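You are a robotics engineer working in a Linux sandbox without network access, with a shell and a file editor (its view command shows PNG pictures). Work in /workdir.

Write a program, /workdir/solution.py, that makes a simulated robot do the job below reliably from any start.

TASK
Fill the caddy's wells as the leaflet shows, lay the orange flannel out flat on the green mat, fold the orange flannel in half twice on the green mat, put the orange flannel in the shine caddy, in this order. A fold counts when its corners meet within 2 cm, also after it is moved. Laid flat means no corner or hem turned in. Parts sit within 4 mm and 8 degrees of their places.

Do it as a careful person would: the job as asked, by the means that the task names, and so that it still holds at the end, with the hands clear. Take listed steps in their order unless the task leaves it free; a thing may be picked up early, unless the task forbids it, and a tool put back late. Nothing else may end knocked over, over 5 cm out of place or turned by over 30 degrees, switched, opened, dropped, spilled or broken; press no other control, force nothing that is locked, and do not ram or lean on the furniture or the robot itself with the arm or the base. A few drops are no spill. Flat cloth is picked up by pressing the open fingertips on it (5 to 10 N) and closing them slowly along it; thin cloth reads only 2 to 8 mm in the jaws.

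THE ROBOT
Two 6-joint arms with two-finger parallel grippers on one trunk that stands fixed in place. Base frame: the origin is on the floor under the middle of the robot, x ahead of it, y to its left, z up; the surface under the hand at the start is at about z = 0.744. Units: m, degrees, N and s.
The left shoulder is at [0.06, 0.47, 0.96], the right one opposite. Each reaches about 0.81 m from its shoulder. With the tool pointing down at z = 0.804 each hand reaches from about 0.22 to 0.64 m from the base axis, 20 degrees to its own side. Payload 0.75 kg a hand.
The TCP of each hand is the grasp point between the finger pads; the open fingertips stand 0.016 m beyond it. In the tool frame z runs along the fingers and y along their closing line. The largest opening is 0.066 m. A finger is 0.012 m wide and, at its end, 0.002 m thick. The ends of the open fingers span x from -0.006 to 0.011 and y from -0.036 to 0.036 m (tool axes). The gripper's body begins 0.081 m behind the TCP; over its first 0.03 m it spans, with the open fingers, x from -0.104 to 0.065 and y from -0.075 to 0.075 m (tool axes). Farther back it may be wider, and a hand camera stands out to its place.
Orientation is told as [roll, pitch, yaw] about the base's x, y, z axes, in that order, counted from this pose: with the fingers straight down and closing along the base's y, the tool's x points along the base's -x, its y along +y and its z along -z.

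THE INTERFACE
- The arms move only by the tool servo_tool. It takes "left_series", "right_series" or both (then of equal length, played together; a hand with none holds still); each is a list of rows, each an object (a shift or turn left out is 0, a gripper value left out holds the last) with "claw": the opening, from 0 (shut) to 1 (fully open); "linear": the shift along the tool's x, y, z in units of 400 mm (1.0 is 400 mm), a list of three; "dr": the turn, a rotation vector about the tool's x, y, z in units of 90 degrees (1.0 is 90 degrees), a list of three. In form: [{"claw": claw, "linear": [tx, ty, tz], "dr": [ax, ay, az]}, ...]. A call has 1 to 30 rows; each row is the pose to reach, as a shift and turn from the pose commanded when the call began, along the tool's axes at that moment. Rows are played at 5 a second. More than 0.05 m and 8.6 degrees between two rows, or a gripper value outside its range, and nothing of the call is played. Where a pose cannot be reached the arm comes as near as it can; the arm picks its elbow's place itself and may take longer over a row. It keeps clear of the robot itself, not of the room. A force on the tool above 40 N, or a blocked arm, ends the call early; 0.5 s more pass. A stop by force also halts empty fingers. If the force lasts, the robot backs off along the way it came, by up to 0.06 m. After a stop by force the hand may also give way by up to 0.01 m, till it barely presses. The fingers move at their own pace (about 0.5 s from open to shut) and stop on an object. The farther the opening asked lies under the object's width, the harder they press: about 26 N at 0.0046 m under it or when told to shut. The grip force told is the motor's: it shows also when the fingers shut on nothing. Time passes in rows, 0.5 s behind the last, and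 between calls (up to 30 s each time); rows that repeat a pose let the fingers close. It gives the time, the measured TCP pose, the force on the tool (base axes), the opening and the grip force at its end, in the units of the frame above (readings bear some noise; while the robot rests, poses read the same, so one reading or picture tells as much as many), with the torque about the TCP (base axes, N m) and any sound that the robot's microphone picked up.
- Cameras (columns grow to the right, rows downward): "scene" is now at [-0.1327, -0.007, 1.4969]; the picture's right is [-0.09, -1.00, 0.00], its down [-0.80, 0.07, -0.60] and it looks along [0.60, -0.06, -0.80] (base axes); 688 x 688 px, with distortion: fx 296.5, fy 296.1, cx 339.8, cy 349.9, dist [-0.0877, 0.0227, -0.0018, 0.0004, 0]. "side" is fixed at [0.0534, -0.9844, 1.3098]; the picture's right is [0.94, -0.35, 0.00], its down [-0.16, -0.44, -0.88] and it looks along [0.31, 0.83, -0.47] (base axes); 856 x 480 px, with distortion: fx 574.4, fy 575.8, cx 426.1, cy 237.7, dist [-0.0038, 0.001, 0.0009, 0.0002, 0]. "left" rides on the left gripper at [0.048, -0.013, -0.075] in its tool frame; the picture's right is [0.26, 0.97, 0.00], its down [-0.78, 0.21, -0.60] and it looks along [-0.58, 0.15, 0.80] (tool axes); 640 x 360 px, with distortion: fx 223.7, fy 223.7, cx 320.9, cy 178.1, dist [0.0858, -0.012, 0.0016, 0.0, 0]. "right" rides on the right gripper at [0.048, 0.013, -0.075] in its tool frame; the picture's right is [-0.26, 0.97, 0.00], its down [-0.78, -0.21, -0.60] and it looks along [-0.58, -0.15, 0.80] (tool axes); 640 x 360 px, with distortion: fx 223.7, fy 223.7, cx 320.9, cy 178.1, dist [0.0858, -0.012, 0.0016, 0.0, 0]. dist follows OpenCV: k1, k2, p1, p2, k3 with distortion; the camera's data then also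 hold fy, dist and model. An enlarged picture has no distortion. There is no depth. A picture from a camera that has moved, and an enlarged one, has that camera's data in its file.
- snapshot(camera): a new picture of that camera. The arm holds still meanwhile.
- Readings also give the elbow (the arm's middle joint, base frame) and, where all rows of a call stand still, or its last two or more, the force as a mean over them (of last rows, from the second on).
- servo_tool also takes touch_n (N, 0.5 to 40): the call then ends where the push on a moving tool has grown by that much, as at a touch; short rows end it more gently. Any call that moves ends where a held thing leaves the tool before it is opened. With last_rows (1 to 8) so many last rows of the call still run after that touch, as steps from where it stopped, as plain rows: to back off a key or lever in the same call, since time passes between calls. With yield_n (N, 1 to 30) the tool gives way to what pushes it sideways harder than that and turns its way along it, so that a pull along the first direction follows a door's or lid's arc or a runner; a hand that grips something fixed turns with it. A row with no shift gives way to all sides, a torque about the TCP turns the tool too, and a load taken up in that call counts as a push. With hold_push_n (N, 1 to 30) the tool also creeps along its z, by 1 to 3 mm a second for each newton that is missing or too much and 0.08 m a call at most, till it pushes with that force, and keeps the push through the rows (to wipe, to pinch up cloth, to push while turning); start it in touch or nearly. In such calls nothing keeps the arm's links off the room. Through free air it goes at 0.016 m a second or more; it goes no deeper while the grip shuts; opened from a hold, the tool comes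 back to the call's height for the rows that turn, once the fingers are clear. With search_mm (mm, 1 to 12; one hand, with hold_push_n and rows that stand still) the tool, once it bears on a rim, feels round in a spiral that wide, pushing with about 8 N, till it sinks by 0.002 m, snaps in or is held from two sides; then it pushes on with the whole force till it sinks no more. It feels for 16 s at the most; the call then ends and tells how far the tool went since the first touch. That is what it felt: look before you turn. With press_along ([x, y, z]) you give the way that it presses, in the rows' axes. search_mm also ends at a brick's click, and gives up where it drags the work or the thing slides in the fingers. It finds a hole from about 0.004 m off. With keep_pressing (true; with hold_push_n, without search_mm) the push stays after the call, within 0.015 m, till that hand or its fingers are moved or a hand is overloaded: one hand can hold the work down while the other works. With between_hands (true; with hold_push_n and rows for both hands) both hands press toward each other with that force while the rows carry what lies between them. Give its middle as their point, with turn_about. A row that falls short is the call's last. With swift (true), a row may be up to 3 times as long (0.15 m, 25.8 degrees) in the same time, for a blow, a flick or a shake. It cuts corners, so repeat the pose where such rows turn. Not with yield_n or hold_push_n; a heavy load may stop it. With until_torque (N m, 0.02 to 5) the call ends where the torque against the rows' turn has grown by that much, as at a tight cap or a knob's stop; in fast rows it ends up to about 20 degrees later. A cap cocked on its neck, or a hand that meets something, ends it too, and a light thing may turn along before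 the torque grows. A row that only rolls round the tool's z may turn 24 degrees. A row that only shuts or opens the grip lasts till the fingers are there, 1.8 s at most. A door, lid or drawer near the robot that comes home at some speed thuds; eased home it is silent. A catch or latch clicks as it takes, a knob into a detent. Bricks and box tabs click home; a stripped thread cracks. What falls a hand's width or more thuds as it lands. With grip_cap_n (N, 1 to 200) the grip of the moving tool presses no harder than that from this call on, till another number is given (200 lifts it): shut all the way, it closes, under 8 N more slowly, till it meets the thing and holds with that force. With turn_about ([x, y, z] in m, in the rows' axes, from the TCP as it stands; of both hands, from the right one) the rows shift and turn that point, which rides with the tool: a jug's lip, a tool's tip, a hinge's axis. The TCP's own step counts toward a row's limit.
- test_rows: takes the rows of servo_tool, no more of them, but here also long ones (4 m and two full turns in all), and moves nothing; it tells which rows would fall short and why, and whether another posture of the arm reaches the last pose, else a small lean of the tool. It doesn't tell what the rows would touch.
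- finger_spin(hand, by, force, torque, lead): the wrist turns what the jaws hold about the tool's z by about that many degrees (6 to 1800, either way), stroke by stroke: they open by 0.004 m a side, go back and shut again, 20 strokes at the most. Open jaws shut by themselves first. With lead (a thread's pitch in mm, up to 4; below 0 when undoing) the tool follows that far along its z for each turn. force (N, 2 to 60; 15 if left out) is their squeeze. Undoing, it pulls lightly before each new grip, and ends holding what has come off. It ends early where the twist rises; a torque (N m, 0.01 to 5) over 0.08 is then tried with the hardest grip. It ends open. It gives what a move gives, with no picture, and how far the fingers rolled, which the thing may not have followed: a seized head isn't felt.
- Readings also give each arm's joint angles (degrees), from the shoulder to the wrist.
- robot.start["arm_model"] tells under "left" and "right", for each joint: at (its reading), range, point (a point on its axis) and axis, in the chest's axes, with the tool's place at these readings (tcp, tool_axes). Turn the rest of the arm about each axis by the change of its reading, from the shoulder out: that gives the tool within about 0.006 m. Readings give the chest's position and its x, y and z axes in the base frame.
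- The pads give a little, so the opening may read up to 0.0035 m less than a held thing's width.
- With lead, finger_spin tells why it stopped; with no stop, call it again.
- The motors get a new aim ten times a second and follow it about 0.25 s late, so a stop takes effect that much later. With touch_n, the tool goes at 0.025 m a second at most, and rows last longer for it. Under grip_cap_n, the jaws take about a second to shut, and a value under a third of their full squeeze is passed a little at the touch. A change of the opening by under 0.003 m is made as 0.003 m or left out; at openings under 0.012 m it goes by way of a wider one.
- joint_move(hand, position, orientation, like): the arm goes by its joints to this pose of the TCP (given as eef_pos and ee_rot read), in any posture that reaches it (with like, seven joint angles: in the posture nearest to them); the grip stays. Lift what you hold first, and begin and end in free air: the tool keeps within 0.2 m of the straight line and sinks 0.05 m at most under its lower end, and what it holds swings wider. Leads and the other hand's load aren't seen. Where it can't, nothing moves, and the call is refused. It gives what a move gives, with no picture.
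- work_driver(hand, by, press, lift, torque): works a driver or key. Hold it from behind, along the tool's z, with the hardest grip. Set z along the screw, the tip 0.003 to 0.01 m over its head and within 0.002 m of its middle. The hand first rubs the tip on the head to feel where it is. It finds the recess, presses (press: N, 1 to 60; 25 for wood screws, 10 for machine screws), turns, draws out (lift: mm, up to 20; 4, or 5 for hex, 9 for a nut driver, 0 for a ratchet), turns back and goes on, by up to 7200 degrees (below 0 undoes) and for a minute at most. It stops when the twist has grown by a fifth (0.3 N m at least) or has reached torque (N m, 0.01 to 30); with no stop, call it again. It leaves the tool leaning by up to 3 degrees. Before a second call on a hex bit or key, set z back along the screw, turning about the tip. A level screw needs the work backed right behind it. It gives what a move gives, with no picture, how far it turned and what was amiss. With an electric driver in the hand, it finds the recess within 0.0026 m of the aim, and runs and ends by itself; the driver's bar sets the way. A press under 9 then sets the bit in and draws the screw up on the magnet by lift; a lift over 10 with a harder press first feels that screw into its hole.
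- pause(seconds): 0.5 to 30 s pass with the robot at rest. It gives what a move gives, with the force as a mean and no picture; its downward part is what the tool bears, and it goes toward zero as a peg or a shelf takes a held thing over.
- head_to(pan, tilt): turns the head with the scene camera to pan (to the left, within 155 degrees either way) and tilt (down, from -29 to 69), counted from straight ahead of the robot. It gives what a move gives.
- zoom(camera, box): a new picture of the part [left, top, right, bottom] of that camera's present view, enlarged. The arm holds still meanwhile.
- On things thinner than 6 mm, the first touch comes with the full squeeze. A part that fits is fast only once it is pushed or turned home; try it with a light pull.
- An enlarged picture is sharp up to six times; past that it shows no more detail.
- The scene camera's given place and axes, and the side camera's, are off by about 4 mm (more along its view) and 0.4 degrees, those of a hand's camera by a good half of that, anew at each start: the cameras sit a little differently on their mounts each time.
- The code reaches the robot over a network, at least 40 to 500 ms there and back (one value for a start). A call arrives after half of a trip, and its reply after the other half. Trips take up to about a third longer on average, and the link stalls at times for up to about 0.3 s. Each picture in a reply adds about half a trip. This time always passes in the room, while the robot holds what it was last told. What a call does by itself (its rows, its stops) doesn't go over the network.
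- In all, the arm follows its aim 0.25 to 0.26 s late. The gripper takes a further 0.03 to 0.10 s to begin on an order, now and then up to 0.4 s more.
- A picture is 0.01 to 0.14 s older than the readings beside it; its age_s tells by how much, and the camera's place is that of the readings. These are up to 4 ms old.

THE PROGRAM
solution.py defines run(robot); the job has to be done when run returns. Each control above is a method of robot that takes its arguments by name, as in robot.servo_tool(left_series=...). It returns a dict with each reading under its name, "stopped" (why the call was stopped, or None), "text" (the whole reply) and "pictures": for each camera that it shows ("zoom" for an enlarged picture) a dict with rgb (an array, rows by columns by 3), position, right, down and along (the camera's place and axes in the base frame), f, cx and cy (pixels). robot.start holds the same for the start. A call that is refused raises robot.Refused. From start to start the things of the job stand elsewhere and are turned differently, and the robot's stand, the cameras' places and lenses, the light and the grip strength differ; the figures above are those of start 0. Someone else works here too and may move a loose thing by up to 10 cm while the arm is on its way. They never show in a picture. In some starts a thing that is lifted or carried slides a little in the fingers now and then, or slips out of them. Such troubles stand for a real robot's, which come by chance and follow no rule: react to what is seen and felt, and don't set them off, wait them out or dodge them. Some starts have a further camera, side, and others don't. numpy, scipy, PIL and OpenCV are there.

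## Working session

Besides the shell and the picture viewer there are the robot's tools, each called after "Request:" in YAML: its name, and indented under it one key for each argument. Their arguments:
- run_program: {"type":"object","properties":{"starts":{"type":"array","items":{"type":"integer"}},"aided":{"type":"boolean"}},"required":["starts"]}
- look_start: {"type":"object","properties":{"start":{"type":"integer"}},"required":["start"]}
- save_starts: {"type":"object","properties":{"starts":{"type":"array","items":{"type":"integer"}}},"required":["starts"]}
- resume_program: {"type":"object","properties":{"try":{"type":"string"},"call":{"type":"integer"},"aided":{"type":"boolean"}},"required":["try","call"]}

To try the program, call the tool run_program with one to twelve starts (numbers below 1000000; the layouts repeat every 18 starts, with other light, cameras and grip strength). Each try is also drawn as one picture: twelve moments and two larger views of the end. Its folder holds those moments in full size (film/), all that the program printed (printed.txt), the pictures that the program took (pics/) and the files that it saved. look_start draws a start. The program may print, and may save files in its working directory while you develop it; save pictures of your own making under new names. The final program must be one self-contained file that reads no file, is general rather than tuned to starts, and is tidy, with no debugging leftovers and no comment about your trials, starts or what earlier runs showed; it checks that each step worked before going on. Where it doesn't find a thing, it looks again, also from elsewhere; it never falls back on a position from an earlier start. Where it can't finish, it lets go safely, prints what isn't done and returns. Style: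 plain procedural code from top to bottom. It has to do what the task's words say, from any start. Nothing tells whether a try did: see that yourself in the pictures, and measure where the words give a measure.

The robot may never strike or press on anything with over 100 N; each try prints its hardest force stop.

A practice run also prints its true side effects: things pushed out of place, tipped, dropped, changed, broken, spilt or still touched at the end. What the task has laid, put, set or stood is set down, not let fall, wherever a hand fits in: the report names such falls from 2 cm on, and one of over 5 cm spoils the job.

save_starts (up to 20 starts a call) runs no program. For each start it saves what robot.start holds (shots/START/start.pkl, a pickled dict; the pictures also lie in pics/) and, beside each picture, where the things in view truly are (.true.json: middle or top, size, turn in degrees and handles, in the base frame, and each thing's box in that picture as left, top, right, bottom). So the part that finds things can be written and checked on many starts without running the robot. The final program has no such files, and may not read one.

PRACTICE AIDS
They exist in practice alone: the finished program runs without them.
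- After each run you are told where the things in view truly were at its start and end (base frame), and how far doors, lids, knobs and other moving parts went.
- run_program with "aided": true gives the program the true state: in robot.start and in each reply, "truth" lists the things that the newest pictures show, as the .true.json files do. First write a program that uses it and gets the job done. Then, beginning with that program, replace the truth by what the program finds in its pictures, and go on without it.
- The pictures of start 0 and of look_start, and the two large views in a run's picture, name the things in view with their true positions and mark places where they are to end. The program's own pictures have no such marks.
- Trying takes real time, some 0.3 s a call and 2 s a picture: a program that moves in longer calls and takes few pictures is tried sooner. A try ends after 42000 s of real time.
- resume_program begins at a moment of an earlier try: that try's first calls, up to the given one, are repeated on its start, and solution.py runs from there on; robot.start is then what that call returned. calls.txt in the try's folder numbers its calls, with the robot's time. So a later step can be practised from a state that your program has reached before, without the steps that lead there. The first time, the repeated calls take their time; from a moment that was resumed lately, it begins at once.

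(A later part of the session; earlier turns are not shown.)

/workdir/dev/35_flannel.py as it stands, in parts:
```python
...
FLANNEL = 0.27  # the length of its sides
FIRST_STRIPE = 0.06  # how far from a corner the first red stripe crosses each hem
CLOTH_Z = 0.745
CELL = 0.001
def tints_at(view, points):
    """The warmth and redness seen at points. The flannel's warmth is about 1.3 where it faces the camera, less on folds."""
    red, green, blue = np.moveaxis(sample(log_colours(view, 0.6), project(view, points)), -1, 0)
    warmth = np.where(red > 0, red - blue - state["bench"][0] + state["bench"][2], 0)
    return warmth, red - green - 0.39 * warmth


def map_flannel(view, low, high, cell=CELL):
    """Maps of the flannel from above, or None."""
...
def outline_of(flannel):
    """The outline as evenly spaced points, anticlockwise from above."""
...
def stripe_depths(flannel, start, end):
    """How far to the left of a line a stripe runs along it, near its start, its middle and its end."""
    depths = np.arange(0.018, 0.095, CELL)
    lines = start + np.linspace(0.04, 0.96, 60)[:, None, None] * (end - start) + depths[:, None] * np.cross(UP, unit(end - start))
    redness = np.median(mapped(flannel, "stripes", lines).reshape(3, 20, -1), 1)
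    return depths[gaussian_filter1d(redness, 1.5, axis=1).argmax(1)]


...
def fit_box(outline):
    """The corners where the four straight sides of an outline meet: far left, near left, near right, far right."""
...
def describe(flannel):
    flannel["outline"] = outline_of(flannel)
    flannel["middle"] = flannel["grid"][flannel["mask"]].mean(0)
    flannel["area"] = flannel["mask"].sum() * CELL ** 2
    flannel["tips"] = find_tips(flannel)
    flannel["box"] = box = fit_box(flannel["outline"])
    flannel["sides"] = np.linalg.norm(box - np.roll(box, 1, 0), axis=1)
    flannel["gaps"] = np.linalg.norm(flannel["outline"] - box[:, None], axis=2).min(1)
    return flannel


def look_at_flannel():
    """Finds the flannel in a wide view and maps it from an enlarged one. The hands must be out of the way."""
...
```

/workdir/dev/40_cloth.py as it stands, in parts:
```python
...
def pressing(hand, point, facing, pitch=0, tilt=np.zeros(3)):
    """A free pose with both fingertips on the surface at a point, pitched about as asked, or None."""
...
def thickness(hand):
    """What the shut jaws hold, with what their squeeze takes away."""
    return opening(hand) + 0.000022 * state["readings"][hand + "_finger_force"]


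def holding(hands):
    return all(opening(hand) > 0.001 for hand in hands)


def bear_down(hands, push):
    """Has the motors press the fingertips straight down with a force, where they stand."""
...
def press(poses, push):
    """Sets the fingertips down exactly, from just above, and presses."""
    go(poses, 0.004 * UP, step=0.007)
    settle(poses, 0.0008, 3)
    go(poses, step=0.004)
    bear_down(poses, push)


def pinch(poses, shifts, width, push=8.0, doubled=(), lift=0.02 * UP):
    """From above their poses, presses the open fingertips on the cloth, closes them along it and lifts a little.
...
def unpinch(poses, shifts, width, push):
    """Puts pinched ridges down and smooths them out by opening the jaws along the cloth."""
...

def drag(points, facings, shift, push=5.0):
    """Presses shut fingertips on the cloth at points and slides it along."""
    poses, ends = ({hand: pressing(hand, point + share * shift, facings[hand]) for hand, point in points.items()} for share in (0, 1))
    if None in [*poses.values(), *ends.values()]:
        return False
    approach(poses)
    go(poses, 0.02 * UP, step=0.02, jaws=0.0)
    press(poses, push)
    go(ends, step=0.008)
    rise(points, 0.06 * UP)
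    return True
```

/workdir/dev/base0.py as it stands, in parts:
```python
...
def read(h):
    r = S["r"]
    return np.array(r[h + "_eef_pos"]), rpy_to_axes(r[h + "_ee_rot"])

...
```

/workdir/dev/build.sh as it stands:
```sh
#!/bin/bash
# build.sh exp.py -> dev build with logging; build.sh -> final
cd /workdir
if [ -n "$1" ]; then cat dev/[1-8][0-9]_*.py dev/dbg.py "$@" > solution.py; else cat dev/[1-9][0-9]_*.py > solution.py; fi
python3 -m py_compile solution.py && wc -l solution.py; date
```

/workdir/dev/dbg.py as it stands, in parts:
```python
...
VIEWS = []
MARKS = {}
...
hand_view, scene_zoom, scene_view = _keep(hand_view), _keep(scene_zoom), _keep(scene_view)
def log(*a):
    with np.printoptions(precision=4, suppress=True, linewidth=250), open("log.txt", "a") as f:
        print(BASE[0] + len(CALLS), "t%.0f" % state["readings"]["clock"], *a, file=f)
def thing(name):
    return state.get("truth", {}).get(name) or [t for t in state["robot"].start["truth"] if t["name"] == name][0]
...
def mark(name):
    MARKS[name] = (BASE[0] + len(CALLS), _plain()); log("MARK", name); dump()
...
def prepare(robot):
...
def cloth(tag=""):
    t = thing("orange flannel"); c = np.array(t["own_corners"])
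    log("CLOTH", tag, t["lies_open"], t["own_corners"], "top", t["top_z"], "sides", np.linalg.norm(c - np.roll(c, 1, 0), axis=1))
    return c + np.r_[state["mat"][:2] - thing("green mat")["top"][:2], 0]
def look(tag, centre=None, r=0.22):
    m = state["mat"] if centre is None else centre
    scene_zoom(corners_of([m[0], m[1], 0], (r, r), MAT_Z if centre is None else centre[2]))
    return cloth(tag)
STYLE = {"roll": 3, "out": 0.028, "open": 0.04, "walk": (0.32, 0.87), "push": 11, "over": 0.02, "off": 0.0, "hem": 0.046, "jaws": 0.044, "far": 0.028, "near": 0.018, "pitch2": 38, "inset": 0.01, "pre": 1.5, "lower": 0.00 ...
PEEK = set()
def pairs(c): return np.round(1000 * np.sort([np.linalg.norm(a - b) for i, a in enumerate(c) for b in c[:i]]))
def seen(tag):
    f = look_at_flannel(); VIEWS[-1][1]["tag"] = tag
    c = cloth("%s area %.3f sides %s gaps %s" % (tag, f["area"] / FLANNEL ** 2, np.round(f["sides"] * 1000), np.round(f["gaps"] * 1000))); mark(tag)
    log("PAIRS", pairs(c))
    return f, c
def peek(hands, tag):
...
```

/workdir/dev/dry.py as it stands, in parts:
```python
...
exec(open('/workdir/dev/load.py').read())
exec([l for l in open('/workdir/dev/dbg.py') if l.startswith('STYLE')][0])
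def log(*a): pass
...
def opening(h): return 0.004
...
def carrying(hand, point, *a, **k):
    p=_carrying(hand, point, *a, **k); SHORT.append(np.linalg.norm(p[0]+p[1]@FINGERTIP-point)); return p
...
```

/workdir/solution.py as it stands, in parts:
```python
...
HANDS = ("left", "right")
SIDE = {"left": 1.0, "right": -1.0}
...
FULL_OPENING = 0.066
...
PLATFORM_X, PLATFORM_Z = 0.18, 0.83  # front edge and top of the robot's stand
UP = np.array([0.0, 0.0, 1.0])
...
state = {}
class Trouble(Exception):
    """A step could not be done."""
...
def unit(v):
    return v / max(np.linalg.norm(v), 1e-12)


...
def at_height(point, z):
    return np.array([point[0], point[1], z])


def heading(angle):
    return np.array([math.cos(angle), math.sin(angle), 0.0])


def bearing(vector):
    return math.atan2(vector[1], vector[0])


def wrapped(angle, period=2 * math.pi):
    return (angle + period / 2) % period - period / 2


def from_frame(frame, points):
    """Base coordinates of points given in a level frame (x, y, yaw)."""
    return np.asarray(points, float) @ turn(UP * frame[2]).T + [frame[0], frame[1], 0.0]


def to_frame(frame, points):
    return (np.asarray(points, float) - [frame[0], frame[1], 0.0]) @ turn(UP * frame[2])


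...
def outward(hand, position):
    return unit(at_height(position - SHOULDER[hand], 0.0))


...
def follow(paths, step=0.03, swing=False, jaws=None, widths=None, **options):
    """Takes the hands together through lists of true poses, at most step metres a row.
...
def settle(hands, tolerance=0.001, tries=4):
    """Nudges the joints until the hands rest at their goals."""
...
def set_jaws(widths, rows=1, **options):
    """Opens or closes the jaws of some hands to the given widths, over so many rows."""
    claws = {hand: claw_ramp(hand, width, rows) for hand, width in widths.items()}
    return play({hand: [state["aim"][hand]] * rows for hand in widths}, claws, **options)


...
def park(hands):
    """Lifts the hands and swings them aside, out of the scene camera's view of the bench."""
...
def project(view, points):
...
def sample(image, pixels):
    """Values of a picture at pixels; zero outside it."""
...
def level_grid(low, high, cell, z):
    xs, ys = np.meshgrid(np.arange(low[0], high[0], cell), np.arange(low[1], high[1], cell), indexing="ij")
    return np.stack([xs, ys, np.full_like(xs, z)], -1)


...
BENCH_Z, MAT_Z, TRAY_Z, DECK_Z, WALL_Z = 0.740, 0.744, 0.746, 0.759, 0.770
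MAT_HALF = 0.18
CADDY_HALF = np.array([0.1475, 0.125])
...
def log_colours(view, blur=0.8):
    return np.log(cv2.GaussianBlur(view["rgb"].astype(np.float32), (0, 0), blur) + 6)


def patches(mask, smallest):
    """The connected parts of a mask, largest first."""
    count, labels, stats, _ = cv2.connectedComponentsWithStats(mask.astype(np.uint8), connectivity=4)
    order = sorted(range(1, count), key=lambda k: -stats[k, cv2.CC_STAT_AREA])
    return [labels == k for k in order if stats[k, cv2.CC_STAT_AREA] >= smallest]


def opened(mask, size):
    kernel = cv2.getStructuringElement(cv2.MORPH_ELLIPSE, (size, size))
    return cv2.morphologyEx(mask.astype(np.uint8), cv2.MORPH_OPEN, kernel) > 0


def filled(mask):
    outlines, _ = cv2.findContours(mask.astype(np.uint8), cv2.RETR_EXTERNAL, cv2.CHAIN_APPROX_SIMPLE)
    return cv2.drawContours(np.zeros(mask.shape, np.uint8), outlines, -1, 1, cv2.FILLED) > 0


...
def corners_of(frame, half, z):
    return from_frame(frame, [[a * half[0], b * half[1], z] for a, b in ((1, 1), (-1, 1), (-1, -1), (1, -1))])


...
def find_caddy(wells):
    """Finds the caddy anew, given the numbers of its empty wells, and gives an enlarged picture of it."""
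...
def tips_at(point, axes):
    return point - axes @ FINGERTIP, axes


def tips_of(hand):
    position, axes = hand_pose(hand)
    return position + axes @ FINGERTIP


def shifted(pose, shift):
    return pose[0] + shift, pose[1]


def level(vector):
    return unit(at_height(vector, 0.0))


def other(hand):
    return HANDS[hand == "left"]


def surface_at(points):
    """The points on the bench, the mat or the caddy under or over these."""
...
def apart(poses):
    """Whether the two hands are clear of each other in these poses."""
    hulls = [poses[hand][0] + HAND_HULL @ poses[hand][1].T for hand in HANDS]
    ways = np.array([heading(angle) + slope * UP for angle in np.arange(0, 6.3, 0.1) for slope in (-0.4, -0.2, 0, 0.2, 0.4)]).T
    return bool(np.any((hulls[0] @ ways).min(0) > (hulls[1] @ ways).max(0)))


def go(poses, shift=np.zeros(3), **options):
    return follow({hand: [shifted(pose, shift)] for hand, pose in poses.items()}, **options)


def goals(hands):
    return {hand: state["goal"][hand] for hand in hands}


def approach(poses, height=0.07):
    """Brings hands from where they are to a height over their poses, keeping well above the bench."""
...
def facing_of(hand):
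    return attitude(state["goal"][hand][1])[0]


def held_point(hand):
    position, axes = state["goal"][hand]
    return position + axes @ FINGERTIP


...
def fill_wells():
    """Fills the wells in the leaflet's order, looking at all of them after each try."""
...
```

```bash
cd /workdir && cp dev/50_flatten.py dev/old_flatten2.py && python3 - <<'E'
p='/workdir/dev/35_flannel.py'; s=open(p).read()
s=s.replace('''    flannel["gaps"] = np.linalg.norm(flannel["outline"] - box[:, None], axis=2).min(1)
''','''    flannel["gaps"] = np.linalg.norm(flannel["outline"] - box[:, None], axis=2).min(1)
    edge = box[:, :2].astype(np.float32)
    flannel["dent"] = max(abs(cv2.pointPolygonTest(edge, tuple(point[:2]), True)) for point in flannel["outline"][::3])
    flannel["frame"] = np.r_[box.mean(0)[:2], bearing(box[0] + box[3] - box[1] - box[2])]
''')
open(p,'w').write(s)

p='/workdir/dev/40_cloth.py'; s=open(p).read()
i=s.index('def drag(')
s=s[:i]+'''def let_go(hands):
    """Opens the jaws over the cloth and lifts them clear of it."""
    set_jaws({hand: 0.04 for hand in hands}, 4)
    go(goals(hands), 0.06 * UP, step=0.02)


def pat(hand, point, facing):
    """Presses the cloth down at a point with shut fingertips."""
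    pose = pressing(hand, point, facing)
    if pose is not None:
        approach({hand: pose}, 0.1)
        go({hand: pose}, 0.04 * UP, step=0.02, jaws=0.0)
        settle([hand], 0.001, 2)
        go({hand: pose}, 0.003 * UP, step=0.006)
        bear_down([hand], 10.0)
        rise([hand], 0.08 * UP)


def drag(starts, ends):
    """Presses the shut fingertips of both hands on the cloth at points and slides it along. False if they can't reach."""
    for facing in np.radians([70, 55, 40, 25]):
        first, last = ({hand: pressing(hand, points[hand], -SIDE[hand] * facing, 10) for hand in HANDS} for points in (starts, ends))
        if None not in [*first.values(), *last.values()] and apart(first) and apart(last):
            approach(first)
            go(first, 0.02 * UP, step=0.02, jaws=0.0)
            press(first, 5.0)
            go(last, step=0.008)
            rise(HANDS, 0.06 * UP)
            return True
    return False
'''
open(p,'w').write(s)
E
cat > dev/50_flatten.py <<'E'


# ---------------------------------------------------------------- laying the flannel flat

DIAGONAL = FLANNEL * math.sqrt(2)
BEAK = 0.034  # how far inside a corner it is pinched, across its diagonal
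BEAK_WIDTH = 0.04
HANGING = 0.24  # how far the flannel hangs down from two pinches along one hem
UPRIGHT = {hand: 0 for hand in HANDS}
# Reach and rise of the hands as the free hem meets the mat. It has to brush the mat first, or it tucks under.
BRUSH = ((-0.087, 0.022), (-0.04, 0.009), (0.008, -0.004), (0.053, -0.036), (0.097, -0.077), (0.14, -0.108))


def work_place():
    """The frame on the mat where the flannel is to lie: as near the middle between the arms as the mat allows."""
    wanted = to_frame(state["mat"], [0.4, 0.0, 0.0])
    return np.r_[from_frame(state["mat"], np.clip(wanted, -0.03, 0.03))[:2], state["mat"][2]]


def lane():
    """A point between the arms, clear of the caddy and of the bench's edge."""
    return np.array([max(state["mat"][0] - 0.08, 0.34), max(state["mat"][1] + 0.01, 0.0), MAT_Z])


def is_flat(flannel):
    return (flannel["gaps"].max() < 0.009 and flannel["dent"] < 0.01 and flannel["sides"].min() > 0.965 * FLANNEL
            and flannel["area"] > 0.975 * FLANNEL ** 2)


def lies_on_mat(flannel):
    return np.abs(to_frame(state["mat"], flannel["box"])[:, :2]).max() < MAT_HALF


def tip_grip(hand, tip, depth=BEAK, slants=(0, 15, -15, 30, -30, 45, -45, 60, -60)):
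    """A pose that raises a ridge along the middle of a tip, or as nearly along it as the arm allows, or None."""
    point = tip["point"] + depth * tip["inward"]
    if np.all(np.abs(to_frame(state["caddy"], point)[:2]) < CADDY_HALF + 0.03):
        return None
    for slant in slants:
        facing = bearing(tip["inward"]) + math.radians(slant)
        pose = pressing(hand, point, facing) if abs(wrapped(facing - bearing(outward(hand, point)))) < 2.6 else None
        for pitch in (12, 24, None) if pose is not None else ():
            if apart({hand: pose, other(hand): state["goal"][other(hand)]}):
                return pose
            pose = pressing(hand, point, facing, pitch or 0)
    return None


def take(hand, tip, pose):
    """Pinches a tip, moving inward as the jaws gather the cloth. Of two corners on each other it tries for the upper one."""
    approach({hand: pose})
    state["slant"][hand] = wrapped(facing_of(hand) - bearing(tip["inward"]))
    taken = pinch({hand: pose}, {hand: 0.015 * tip["inward"]}, BEAK_WIDTH, 7.0)
    log("TAKE", hand, taken, "%.4f" % thickness(hand), "corner %.2f" % tip["corner"], "true %.3f" % np.linalg.norm(cloth_now()[:, :2] - tips_of(hand)[:2], axis=1).min())
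    deeper = tip_grip(hand, tip, BEAK + 0.025)
    if taken and thickness(hand) > 0.0037 and tip["corner"] > 0.4 and deeper is not None:
        let_go([hand])
        taken = pinch({hand: deeper}, {hand: 0.008 * tip["inward"]}, BEAK_WIDTH, 4.0)
        log("RETAKE", hand, taken, "%.4f" % thickness(hand))
    return taken


def put_down(hands):
    """Stands the hands on the bench where they are and smooths out the tips that they hold."""
    for pitch in (0, 12, 24):
        poses = {hand: pressing(hand, held_point(hand), facing_of(hand), pitch)
                 or tips_at(surface_at(held_point(hand)) + 0.004 * UP, state["goal"][hand][1]) for hand in hands}
        if apart({**goals(HANDS), **poses}):
            break
    unpinch(poses, {hand: -0.025 * heading(facing_of(hand) - state["slant"][hand]) for hand in hands}, BEAK_WIDTH + 0.008, 5.0)
    park(hands)


def trail(hand):
    """Lifts the held flannel till it hangs free and trails it to the left, so that a corner lies farthest behind."""
    point, end = held_point(hand), np.array([lane()[0], 0.31 + 0.6 * lane()[1] if hand == "left" else 0.15, 0.0])
    start = np.array([end[0], max(end[1] - 0.5, state["mat"][1] - 0.13), 0.0])
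    facing = -math.pi / 2 + state["slant"][hand] if hand == "left" else math.pi / 2
    rolls = [wrapped(angle - bearing(outward(hand, place))) for angle, place in ((facing_of(hand), point), (facing, start))]
    path = []
    for share, z in ((0.0, 0.86), (0.1, 1.0), (0.3, 1.12), (0.6, 1.13), (1.0, 1.11)):
        place = at_height(point + share * (start - point), z)
        path.append(carrying(hand, place, bearing(outward(hand, place)) + rolls[0] + share * (rolls[1] - rolls[0])))
    follow({hand: path}, step=0.04)
    peek([hand], "hang")
    follow({hand: [carrying(hand, at_height(start + share * (end - start), MAT_Z + height), facing)
                   for share, height in ((0.3, 0.3), (0.58, 0.23), (0.82, 0.11), (0.93, 0.035), (1.0, 0.012))]}, step=0.03)
    return holding([hand])


def side_by_side(middle, across, span, turns, pitches=UPRIGHT):
    """Poses of both hands, span apart on a line with a bearing, each turned from it by its own angle."""
    for least in range(0, 50, 6):
        poses = {hand: carrying(hand, middle + SIDE[hand] * span / 2 * heading(across), across + turns[hand],
                                pitches[hand] * heading(across + turns[hand]), least) for hand in HANDS}
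        if apart(poses):
            break
    return poses


def follow_all(poses, step):
    follow({hand: [pair[hand] for pair in poses] for hand in poses[0]}, step=step)


def stretch():
    """Lifts what both hands hold and draws it taut. Gives the span, and the hands' turns from the line between them."""
    middle, line = (held_point("left") + held_point("right")) / 2, held_point("left") - held_point("right")
    span, across, high = np.linalg.norm(line), bearing(line), at_height(lane(), 1.03)
    turns = {hand: facing_of(hand) - across for hand in HANDS}
    follow_all([side_by_side(middle + np.array([share, share, rise]) * (high - middle),
                             across + share * wrapped(math.pi / 2 - across), span - 0.01, turns)
                for share, rise in ((0.0, 0.2), (0.1, 0.6), (0.4, 0.95), (0.7, 1.0), (1.0, 1.0))], 0.03)
    for span in np.arange(min(span, 0.33) + 0.005, DIAGONAL, 0.015):
        go(side_by_side(high, math.pi / 2, span, turns))
        reached = np.linalg.norm(tips_of("left") - tips_of("right"))
        if reached < span - 0.01 or not holding(HANDS):
            break
    log("STRETCH %.3f %.3f" % (span, reached), [opening(hand) for hand in HANDS])
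    peek(HANDS, "hang")
    return reached, turns


def brush_path(hem, ahead, length):
    """The points that the hands pass as they bring down a hem that hangs this far below them, between stand and leaflet."""
    points = np.array([at_height(hem + reach * ahead, MAT_Z + length + rise) for reach, rise in BRUSH])
    points[:, 0] = np.clip(points[:, 0], PLATFORM_X + 0.025, state["mat"][0] + MAT_HALF - 0.01)
    return np.r_[points[:1] + 0.02 * UP, points]


def spread(end, way, length, span, turns):
    """Lays down what hangs this long from both hands, which go forward (way 1) or back (-1) and finish about end."""
    ahead = way * heading(state["mat"][2])
    path = [*brush_path(end - (length + 0.008) * ahead, ahead, length)[:-1],
            *(at_height(end - short * ahead, MAT_Z + height) for short, height in ((0.06, 0.06), (0.02, 0.025), (0.0, 0.012)))]
    follow_all([side_by_side(point, state["mat"][2] + math.pi / 2, span, turns) for point in path], 0.03)
    peek(HANDS, "laid")
    return holding(HANDS)


def spread_place(way):
    """The frame nearest to the work place where the hands can spread the flannel, going this way."""
    x, y, yaw = work_place()
    return (min(x, 0.385), max(y, -0.025), yaw) if way > 0 else (min(x, 0.42), y, yaw)


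def next_corner(point, tip):
    """How likely a tip is the corner next to the one that is pinched at a point."""
    line = at_height(point - tip["point"], 0.0)
    angle = abs(wrapped(bearing(line) - bearing(tip["inward"])))
    return (tip["corner"] + 0.02) / (1 + ((np.linalg.norm(line) - 0.242) / 0.025) ** 4 + ((angle - 0.72) / 0.35) ** 4)


def first_tip(flannel):
    """The tip for the left hand to begin with, its grip, and whether the right hand can then take the next corner."""
    options = []
    for tip in flannel["tips"]:
        pose = tip_grip("left", tip)
        if pose is not None:
            point = tip["point"] + BEAK * tip["inward"]
            partner = max([next_corner(point, second) for second in flannel["tips"]
                           if unit(point - second["point"])[1] > 0.35 and tip_grip("right", second)], default=0.0)
            paired = min(partner, tip["corner"]) > 0.18
            options.append((tip["corner"] + paired * (1 + partner + 0.4 * tip["inward"][0])
                            + np.linalg.norm(tip["point"] - flannel["middle"]), tip, pose, paired))
    return max(options, key=lambda option: option[0], default=(0, None, None, False))[1:]


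def second_tip(flannel, least):
    """The tip for the right hand and its grip: the next corner if it shows this well, else the farthest tip."""
    point = held_point("left")
    options = [(tip, tip_grip("right", tip)) for tip in flannel["tips"] if tip["point"][1] < point[1] - 0.06]
    return max([option for option in options if option[1] is not None], default=(None, None), key=lambda option: (
        max(next_corner(point, option[0]), least), np.linalg.norm(option[0]["point"] - point) + 0.03 * option[0]["corner"]))


def drag_over(hand, flannel, point):
    """Takes the reachable tip that is farthest from a point and trails the flannel by it."""
    for tip in sorted(flannel["tips"], key=lambda tip: -np.linalg.norm(tip["point"] - point) - 0.03 * tip["corner"]):
        pose = tip_grip(hand, tip)
        if pose is not None:
            return take(hand, tip, pose) and trail(hand)
    return False


def fetch(flannel):
    """Pinches the flannel wherever a hand reaches it, well inside its outline, and trails it between the arms."""
    depths = cv2.distanceTransform(flannel["mask"].astype(np.uint8), cv2.DIST_L2, 3)[::8, ::8].ravel()
    for index in np.argsort(-depths)[:np.sum(depths > 12)]:
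        point = flannel["grid"][::8, ::8].reshape(-1, 3)[index]
        hand, in_caddy = "left" if point[1] > 0 else "right", to_frame(state["caddy"], point)
        pose = pressing(hand, point, bearing(outward(hand, point)))
        clear = np.all(np.abs(in_caddy - TRAY_MIDDLE)[:2] < 0.07) or np.any(np.abs(in_caddy[:2]) > CADDY_HALF + 0.03)
        if clear and pose is not None:
            tip = {"point": point, "inward": outward(hand, point), "corner": 0.0}
            return take(hand, tip, pose) and trail(hand)
    raise Trouble("the flannel is out of reach")


def open_out(flannel):
    """Gets two neighbouring corners into the hands and spreads the flannel by them.

    Where none show, a trailed flannel gives opposite corners, and spread by these it lies as a triangle."""
    tip, pose, paired = first_tip(flannel)
    log("FIRST", None if tip is None else (tip["point"][:2], "%.2f" % tip["corner"]), paired)
    if tip is None:
        fetch(flannel)
        return
    if not take("left", tip, pose) or not (paired or trail("left")):
        return
    if not paired and tip["corner"] < 0.4:
        held = held_point("left")
        put_down(["left"])
        if not drag_over("left", seen("look drag")[0], held):
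            return
    for least in (0.0 if paired else 0.3, 0.0):
        tip, pose = second_tip(seen("look held")[0], least)
        log("SECOND", None if tip is None else (tip["point"][:2], "%.2f %.2f" % (tip["corner"], next_corner(held_point("left"), tip))))
        if tip is None or not take("right", tip, pose):
            return
        way = np.sign(np.cross(tip["inward"], held_point("right") - held_point("left"))[2])
        span, turns = stretch()
        if not holding(HANDS):
            return
        if span < 0.255:
            spread(from_frame(spread_place(way), [way * 0.097, 0.0, MAT_Z]), way, HANGING, span, turns)
            return
        if not spread(lane() + [0.11, 0.0, 0.0], 1, DIAGONAL / 2, span, turns):
            return
        put_down(["right"])


def release():
    """Lays down whatever the hands hold and clears them away."""
    held = [hand for hand in HANDS if 0.001 < opening(hand) < 0.015]
    if len(held) == 1 and held_point(held[0])[2] > MAT_Z + 0.06:
        park([other(held[0])])
        trail(held[0])
    if held:
        put_down(held)
    park(HANDS)


def slide_flannel(flannel, place):
    """Draws the flat flannel to a place by the two corners that lead. False if that is too far aside or out of reach."""
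    x, y, _ = to_frame(flannel["frame"], np.r_[place[:2], 0.0])
    lead = {hand: [0.11 if x > 0 else -0.11, 0.11 * SIDE[hand], CLOTH_Z] for hand in HANDS}
    return (abs(y) < 0.06 and abs(place[2] - flannel["frame"][2]) < 0.3
            and drag(*({hand: from_frame(frame, lead[hand]) for hand in HANDS} for frame in (flannel["frame"], place))))


def lay_flat():
    """Works on the flannel until it lies flat on the mat, and gives its map."""
    state["slant"] = {hand: 0.0 for hand in HANDS}
    for count in range(STYLE["rounds"]):
        flannel = seen("look round%d" % count)[0]
        if is_flat(flannel) and lies_on_mat(flannel):
            return flannel
        if not (is_flat(flannel) and slide_flannel(flannel, work_place())):
            open_out(flannel)
        release()
    raise Trouble("the flannel would not lie flat")
E
cat > dev/60_fold.py <<'E'


# ---------------------------------------------------------------- folding

HEM = 0.03  # how much of a hem is gathered into the jaws
HEM_WIDTH = 0.04
SIDE_GAP = 0.018  # how far from its ends both hands pinch a hem
FACE_TO_FACE = {"left": math.pi, "right": 0.0}
LEANING_APART = {hand: 14 for hand in HANDS}


def folding_hand():
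    """The hand that makes the second fold, from its own side."""
    return "right" if state["mat"][1] < 0 else "left"


def fold_place():
    """The frame at the middle of the open edge of the doubled flannel: on the mat, where the hands reach it best."""
    room = MAT_HALF - 0.015 - np.array([FLANNEL / 4, FLANNEL / 2, 0.0])
    middle = np.clip(to_frame(state["mat"], [0.38, 0.075 * SIDE[folding_hand()], 0.0]), -room, room)
    return np.r_[from_frame(state["mat"], middle - [FLANNEL / 4, 0, 0])[:2], state["mat"][2]]


def line_of(left, right):
    """The middle, bearing and length of the line from a point on the right to one on the left."""
    return (left + right) / 2, bearing(left - right), np.linalg.norm((left - right)[:2])


def free_hem(place, width):
    """The middle and bearing of the hem that has been laid down at a place, or None if it is not spread there."""
    region = corners_of(np.r_[from_frame(place, [0.04, 0, 0])[:2], place[2]], (0.09, width / 2 + 0.04), CLOTH_Z)
    flannel = map_flannel(scene_zoom(region), region.min(0), region.max(0))
    VIEWS[-1][1]["tag"] = "look free"
    if flannel is None:
        return None
    along = to_frame(place, flannel["grid"])[..., 0]
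    flannel["mask"] &= along < along[flannel["mask"]].min() + 0.075
    outline = outline_of(flannel)
    left, right = fit_box(outline)[1:3]
    gap = max(np.linalg.norm(outline - corner, axis=1).min() for corner in (left, right))
    tucked = np.abs(stripe_depths(flannel, left, right) - FIRST_STRIPE).max()
    log("FREE", np.ravel([to_frame(place, c)[:2] for c in (left, right)]), "gap %.3f" % gap, stripe_depths(flannel, left, right))
    middle, across, length = line_of(left, right)
    return (middle, across) if max(gap, tucked) < 0.01 and abs(length - width) < 0.015 else None


def hem_hold(point, across, span):
    """Poses of the hands that face each other over a hem, with a point midway between them."""
    return side_by_side(point, across, span, FACE_TO_FACE, LEANING_APART)


def hem_grips(middle, across, span):
    """Poses with the open jaws astride both ends of the near hem, or None if the hands have no room there."""
    inside = middle + (HEM - HEM_WIDTH / 2) * heading(across - math.pi / 2)
    poses = {hand: pressing(hand, inside + SIDE[hand] * span / 2 * heading(across), across + FACE_TO_FACE[hand],
                            LEANING_APART[hand]) for hand in HANDS}
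    return poses if None not in poses.values() and apart(poses) else None


def lay_free_half(middle, across, span, place):
    """Lifts the flannel by the hem in the hands and lays its free half at a place. Gives the line of the free hem."""
    last, ahead, hem = place[2] + math.pi / 2, heading(place[2]), from_frame(place, [0.0, 0.0, MAT_Z])
    start, lifted = brush_path(hem, ahead, HANGING)[0], middle + 0.11 * heading(across - math.pi / 2)
    follow_all([hem_hold(at_height(lifted, MAT_Z + 0.18), across, span)]
               + [hem_hold(at_height(lifted + share * (start - lifted), start[2]), across + share * wrapped(last - across), span)
                  for share in np.linspace(0, 1, 5)], 0.025)
    for lower in (0.0, 0.007, -0.005, 0.014):
        path = [hem_hold(point, last, span) for point in (*brush_path(hem, ahead, HANGING - lower), hem + 0.18 * ahead + 0.108 * UP)]
        follow_all(path[:2], 0.025)
        follow_all(path[2:], 0.06)
        line = free_hem(place, span + 2 * SIDE_GAP)
        if line is not None or not holding(HANDS):
            return line
        go(hem_hold(at_height(hem + 0.09 * ahead, start[2]), last, span))
    spread(from_frame(spread_place(-1), [-0.1, 0.0, MAT_Z]), -1, HANGING, span, FACE_TO_FACE)
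    return None


def lay_hem(middle, across, span):
    """Brings the hem in the hands back over the free one and lets it spring open there."""
    def over(reach, height):
        return hem_hold(at_height(middle + reach * heading(across - math.pi / 2), MAT_Z + height), across, span)

    follow_all([over(0.115, 0.075), over(0.065, 0.042), over(0.038, 0.028), over(0.018, 0.018)], 0.014)
    settle(HANDS, 0.001, 2)
    peek(HANDS, "laid")
    go(over(0.018 - HEM_WIDTH / 2, 0.018), step=0.004, jaws=HEM_WIDTH)
    go(over(0.018 - HEM_WIDTH / 2, 0.08), step=0.02)


def first_fold(flannel):
    """Both hands take the near hem, lay the flannel down away from the robot and bring that hem back onto the other."""
    middle, across, width = line_of(*flannel["box"][1:3])
    span, ahead = width - 2 * SIDE_GAP, heading(across - math.pi / 2)
    poses = hem_grips(middle, across, span)
    if poses is None:
        slide_flannel(flannel, np.r_[max(flannel["frame"][0] + 0.012, work_place()[0]), work_place()[1:]])
        return
    approach({hand: shifted(poses[hand], 0.015 * SIDE[hand] * heading(across)) for hand in HANDS})
    if not pinch(poses, {hand: (HEM_WIDTH / 2 + 0.001) * ahead for hand in HANDS}, HEM_WIDTH, 8.0):
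        let_go(HANDS)
        return
    line = lay_free_half(middle, across, span, fold_place())
    if line is not None and holding(HANDS):
        mark("free")
        lay_hem(*line, span)


def is_doubled(flannel):
    """Whether the flannel lies folded once on the mat. The upper layer's stripe shows where its hem lies."""
    depths = stripe_depths(flannel, *flannel["box"][1:3])
    log("DOUBLED", depths)
    return (flannel["gaps"].max() < 0.014 and np.abs(flannel["sides"][::2] - FLANNEL - 0.005).max() < 0.016
            and np.abs(flannel["sides"][1::2] - FLANNEL / 2 - 0.005).max() < 0.014
            and np.abs(depths - FIRST_STRIPE - 0.005).max() < 0.018)


def open_corner(flannel):
    """Where the four corners of the twice folded flannel meet, and the way from there to its middle."""
    corner = flannel["box"][1 if folding_hand() == "right" else 2]
    return corner, level(flannel["box"].mean(0) - corner)


def second_fold(flannel):
    """One hand pinches both layers of the short hem on its side, near the open corner, and carries it onto the other."""
    hand = folding_hand()
    corner, closed, target, beside = (flannel["box"][k] for k in ((2, 3, 1, 0) if hand == "right" else (1, 0, 2, 3)))
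    start, end = corner + 0.04 * unit(closed - corner), target + 0.04 * unit(beside - target)
    way, facing = level(end - start), bearing(closed - corner)
    pose = pressing(hand, start + (HEM - HEM_WIDTH / 2) * way, facing)
    if pose is None:
        return
    approach({hand: pose})
    if not pinch({hand: pose}, {hand: (HEM_WIDTH / 2 + 0.001) * way}, HEM_WIDTH, 10.0, [hand], 0.02 * UP + 0.015 * way):
        let_go([hand])
        return
    log("THICK", thickness(hand))

    def over(share, height, beyond=0.0):
        point = (1 - share) * (start + HEM * way) + share * (end - 0.035 * way) + beyond * way
        return carrying(hand, at_height(point, MAT_Z + height), facing)

    follow({hand: [over(0.25, 0.068), over(0.45, 0.095), over(0.6, 0.09), over(0.8, 0.062), over(0.95, 0.032), over(1.0, 0.018)]}, step=0.015)
    settle([hand], 0.001, 2)
    go({hand: over(1.0, 0.012)})
    peek([hand], "laid")
    go({hand: over(1.0, 0.012, HEM_WIDTH / 2)}, step=0.004, jaws=HEM_WIDTH)
    follow({hand: [over(1.0, 0.012, HEM_WIDTH / 2 + 0.02), over(1.0, 0.012, HEM_WIDTH / 2 + 0.04)]}, step=0.007)
    peek([hand], "swept")
    go({hand: over(1.0, 0.08, HEM_WIDTH / 2 + 0.04)}, step=0.02)
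    park([hand])
    flannel = seen("look carried")[0]
    corner, inward = open_corner(flannel)
    pat("right", corner + 0.028 * inward, bearing(outward("right", corner)))


def is_quartered(flannel):
    return flannel["gaps"].max() < 0.018 and np.abs(flannel["sides"] - FLANNEL / 2 - 0.005).max() < 0.02
E
cat > dev/70_stow.py <<'E'


# ---------------------------------------------------------------- putting the flannel in the caddy

TRAY_MIDDLE = np.array([0.04, 0.0, 0.0])  # in the caddy's frame
TRAY_HALF = np.array([0.0975, 0.115])
STOW_WAY = heading(-math.pi / 4)  # from the middle of the tray toward the flannel's corners, in the caddy's frame
STRADDLE = 0.026  # how far inside its open corner the folded flannel is gripped


def covered(point):
    """The share of the mat round a point that the flannel covers, as the scene camera sees it."""
    view = scene_zoom(corners_of(np.r_[point[:2], 0.0], (0.06, 0.06), CLOTH_Z))
    VIEWS[-1][1]["tag"] = "look near"
    return np.mean(tints_at(view, level_grid(point - 0.012, point + 0.012, CELL, CLOTH_Z))[0] > 0.6)


def flannel_in_tray():
    """The points that the folded flannel covers in the caddy's frame, or None if it doesn't lie within the tray."""
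    view = find_caddy([])
    VIEWS[-1][1]["tag"] = "look tray"
    grid = level_grid(TRAY_MIDDLE[:2] - TRAY_HALF - 0.01, TRAY_MIDDLE[:2] + TRAY_HALF + 0.03, CELL, TRAY_Z + 0.01)
    red, _, blue = np.moveaxis(sample(log_colours(view), project(view, from_frame(state["caddy"], grid))), -1, 0)
    glow = 1.5 * red - 0.5 * blue
    glow -= np.percentile(glow, 92)
    found = patches(opened(glow > -0.33, 5), 0.15 * FLANNEL ** 2 / CELL ** 2)
    points = grid[filled(found[0])] if found else None
    if points is not None:
        log("TRAY area %.2f" % (len(points) * CELL ** 2 / FLANNEL ** 2), np.abs(points - TRAY_MIDDLE)[:, :2].max(0), cv2.minAreaRect(points[:, :2].astype(np.float32))[1])
    if points is None or max(cv2.minAreaRect(points[:, :2].astype(np.float32))[1]) > 0.19:
        return None
    return points if np.all(np.abs(points - TRAY_MIDDLE)[:, :2] < TRAY_HALF + 0.015) else None


def take_packet(flannel, facing, push):
    """The right hand takes all four corners between its fingers. False, with the hand clear, if a layer stays behind."""
    corner, inward = open_corner(flannel)
    pose = pressing("right", corner + STRADDLE * inward, facing)
    if pose is None:
        return False
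    approach({"right": pose})
    if pinch({"right": pose}, {"right": np.zeros(3)}, FULL_OPENING, push, ["right"]):
        go({"right": pose}, 0.042 * UP + 0.022 * inward, step=0.012)
        share = covered(corner + 0.01 * inward)
        log("THICK", thickness("right"), share); cloth("up")
        if share < 0.1:
            return True
        go({"right": pose}, 0.01 * UP, step=0.012)
    let_go(["right"])
    pat("right", corner + 0.02 * inward, facing)
    return False


def stow(flannel, push):
    """Trails the folded flannel into the tray by its corners. False if the right hand did not get them."""
    corner, inward = open_corner(flannel)
    backward = math.pi * (folding_hand() == "right")
    if not take_packet(flannel, bearing(inward) + backward, push):
        return False
    facing = state["caddy"][2] + bearing(-STOW_WAY) + backward

    def over_tray(reach, height):
        return carrying("right", from_frame(state["caddy"], TRAY_MIDDLE + reach * STOW_WAY + (TRAY_Z + height) * UP), facing)

    above = carrying("right", at_height(corner + 0.11 * inward, MAT_Z + 0.15), facing_of("right"))
    follow({"right": [above, shifted(above, 0.09 * UP), over_tray(-0.1, 0.24)]}, step=0.025)
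    peek(["right"], "hang")
    follow({"right": [over_tray(*stage) for stage in ((-0.1, 0.19), (-0.05, 0.15), (0.01, 0.1), (0.05, 0.05), (0.067, 0.02), (0.07, 0.01))]}, step=0.015)
    peek(["right"], "laid")
    set_jaws({"right": 0.045}, 5)
    go(goals(["right"]), 0.12 * UP, step=0.015)
    return True


def put_away(flannel):
    """Puts the twice folded flannel in the tray and presses its corners down. False if it has come undone."""
    for push in (11.0, 14.0, 17.0):
        find_caddy([])
        stowed = stow(flannel, push)
        park(HANDS)
        if stowed:
            points = flannel_in_tray()
            cloth("stowed"); log("PAIRS", pairs(cloth_now())); mark("stowed")
            if points is not None:
                corner = points[np.argsort(points @ STOW_WAY)[-60:]].mean(0)
                pat("right", from_frame(state["caddy"], corner - 0.015 * STOW_WAY), state["caddy"][2] + bearing(STOW_WAY))
                park(HANDS)
            return points is not None and flannel_in_tray() is not None
        flannel = seen("look missed")[0]
        if not is_quartered(flannel):
            break
    return False
E
cat > dev/80_job.py <<'E'


# ---------------------------------------------------------------- the job

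def carry_out(step, flannel, as_before, as_wanted):
    """Repeats a step while the flannel still lies as before. Gives its map once it lies as wanted, else None."""
    for _ in range(4):
        step(flannel)
        release()
        flannel = seen("look " + step.__name__)[0]
        if as_wanted(flannel):
            return flannel
        if not as_before(flannel):
            break
    return None


def fold_and_put_away(undone):
    """Lays the flannel flat, folds it twice and puts it in the caddy. Where a step spoils it, all begins again."""
    for _ in range(STYLE["tries"]):
        undone[:] = STEPS[1:]
        flannel = lay_flat()
        undone[:] = STEPS[2:]
        flannel = carry_out(first_fold, flannel, is_flat, is_doubled)
        flannel = flannel and carry_out(second_fold, flannel, is_doubled, is_quartered)
        if flannel:
            undone[:] = STEPS[3:]
            if put_away(flannel):
                undone.clear()
                return
    raise Trouble("the folds did not hold")


STEPS = ("fill the caddy's wells", "lay the flannel flat on the mat", "fold it twice", "put it in the caddy")
E
python3 - <<'E'
p='/workdir/dev/dbg.py'; s=open(p).read()
s=s.replace('''def look(tag''','''def cloth_now():
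    return np.array(thing("orange flannel")["own_corners"])
def look(tag''')
s=s.replace('''c = cloth("%s area %.3f sides %s gaps %s" % (tag, f["area"] / FLANNEL ** 2, np.round(f["sides"] * 1000), np.round(f["gaps"] * 1000))); mark(tag)
    log("PAIRS", pairs(c))''','''c = cloth("%s A %.3f S %s G %s D %.0f" % (tag, f["area"] / FLANNEL ** 2, np.round(f["sides"] * 1000), np.round(f["gaps"] * 1000), 1000 * f["dent"]))
    mark(tag + "." * sum(k.rstrip(".") == tag for k in MARKS))
    if "fold" in tag or "carried" in tag or "missed" in tag: log("PAIRS", pairs(c))''')
s=s.replace('"rounds": 4}','"rounds": 6, "tries": 1}')
open(p,'w').write(s)
E
cat > dev/e40.py <<'E'

@guarded
def run(robot):
    prepare(robot)
    fill_wells()
    mark("filled")
    PEEK.update(["hang"])
    undone = []
    fold_and_put_away(undone)
    log("PAIRS", pairs(cloth("end")))
E
dev/build.sh dev/_cache.py dev/e40.py; python3 -m pyflakes solution.py 2>/dev/null | head; cat dev/dry.py | head -60
```

```text
2305 solution.py
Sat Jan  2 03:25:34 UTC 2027
# kinematic dry run of the folds and the stow on all mats
exec(open('/workdir/dev/load.py').read())
exec([l for l in open('/workdir/dev/dbg.py') if l.startswith('STYLE')][0])
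def log(*a): pass
def peek(*a): pass
def show(*a): pass
TRACE=[]
def play(aims, claws=None, **o):
    for h,p in aims.items():
        for pose in p: TRACE.append((h,joints_of(h,*pose),pose))
        state['aim'][h]=p[-1]
    return {'stopped':None}
def hand_pose(h): return state['goal'][h]
def opening(h): return 0.004
def reset_aim(h): pass
def take_stock(h): pass
_carrying=carrying; SHORT=[]
def carrying(hand, point, *a, **k):
    p=_carrying(hand, point, *a, **k); SHORT.append(np.linalg.norm(p[0]+p[1]@FINGERTIP-point)); return p
_fb=follow_both; CLASH=[]
def follow_both(poses, step):
    CLASH.extend(not apart(p) for p in poses); _fb(poses, step)
def setup(n, seed=0):
    t=truth_of(n); m=t['green mat']['top']; rng=np.random.default_rng(seed)
    state.update(mat=np.array([m[0],m[1],0.0]),caddy=np.array([m[0]-.01,m[1]-.325,0.0]),errors={h:np.r_[rng.normal(0,.03,6)*(seed>0),np.zeros(24)] for h in HANDS},trim={h:np.zeros(6) for h in HANDS},going={h:np.zeros(6) for h in HANDS},goal={},aim={},slant={h:0. for h in HANDS})
    for h in HANDS:
        f=math.radians(35)*SIDE[h]; state['goal'][h]=state['aim'][h]=(at_height(SHOULDER[h]+.27*heading(f),1.06),tool_axes(f))
def report(tag):
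    out=''
    for h in HANDS:
        q=np.degrees([x[1] for x in TRACE if x[0]==h])
        if len(q): out+=' %s q2<%3.0f q4 %4.0f..%3.0f q5 %3.0f..%3.0f q6 %4.0f..%3.0f j%3.0f'%(h[0],q[:,1].max(),q[:,3].min(),q[:,3].max(),q[:,4].min(),q[:,4].max(),q[:,5].min(),q[:,5].max(),np.abs(np.diff(q,axis=0)).max())
    print(tag,out,'short %.0f'%(1000*max(SHORT,default=0)),'clash',sum(CLASH)); TRACE.clear(); SHORT.clear(); CLASH.clear()
def rect(end,way,w,d=.135): return from_frame((end[0],end[1],way),[[d,w/2,CLOTH_Z],[0,w/2,CLOTH_Z],[0,-w/2,CLOTH_Z],[d,-w/2,CLOTH_Z]])
def free_corners(place,width): return {h:from_frame(place,[0,SIDE[h]*width/2,CLOTH_Z]) for h in HANDS}
_pr=pressing; PIT=[]
def pressing(hand,point,facing,pitch=0):
    p=_pr(hand,point,facing,pitch); PIT.append(None if p is None else round(np.degrees(attitude(p[1])[1])@heading(facing))); return p
if __name__=='__main__':
  for k,f in enumerate((first_fold,second_fold)):
    for n in (0,1,3,6,11,5,14,16):
        setup(n,int(sys.argv[1])); w=work_place()
        box=[rect(w-[.135,0,0],0,.27,.27),rect(fold_place(.38,-.05*SIDE[far_hand()],0,.27),0,.27)][k]
        try: f({'box':box}); park(HANDS)
        except Exception as e: print('ERR',repr(e))
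        report('%s %2d %s'%(f.__name__[:1],n,PIT)); PIT.clear()
```

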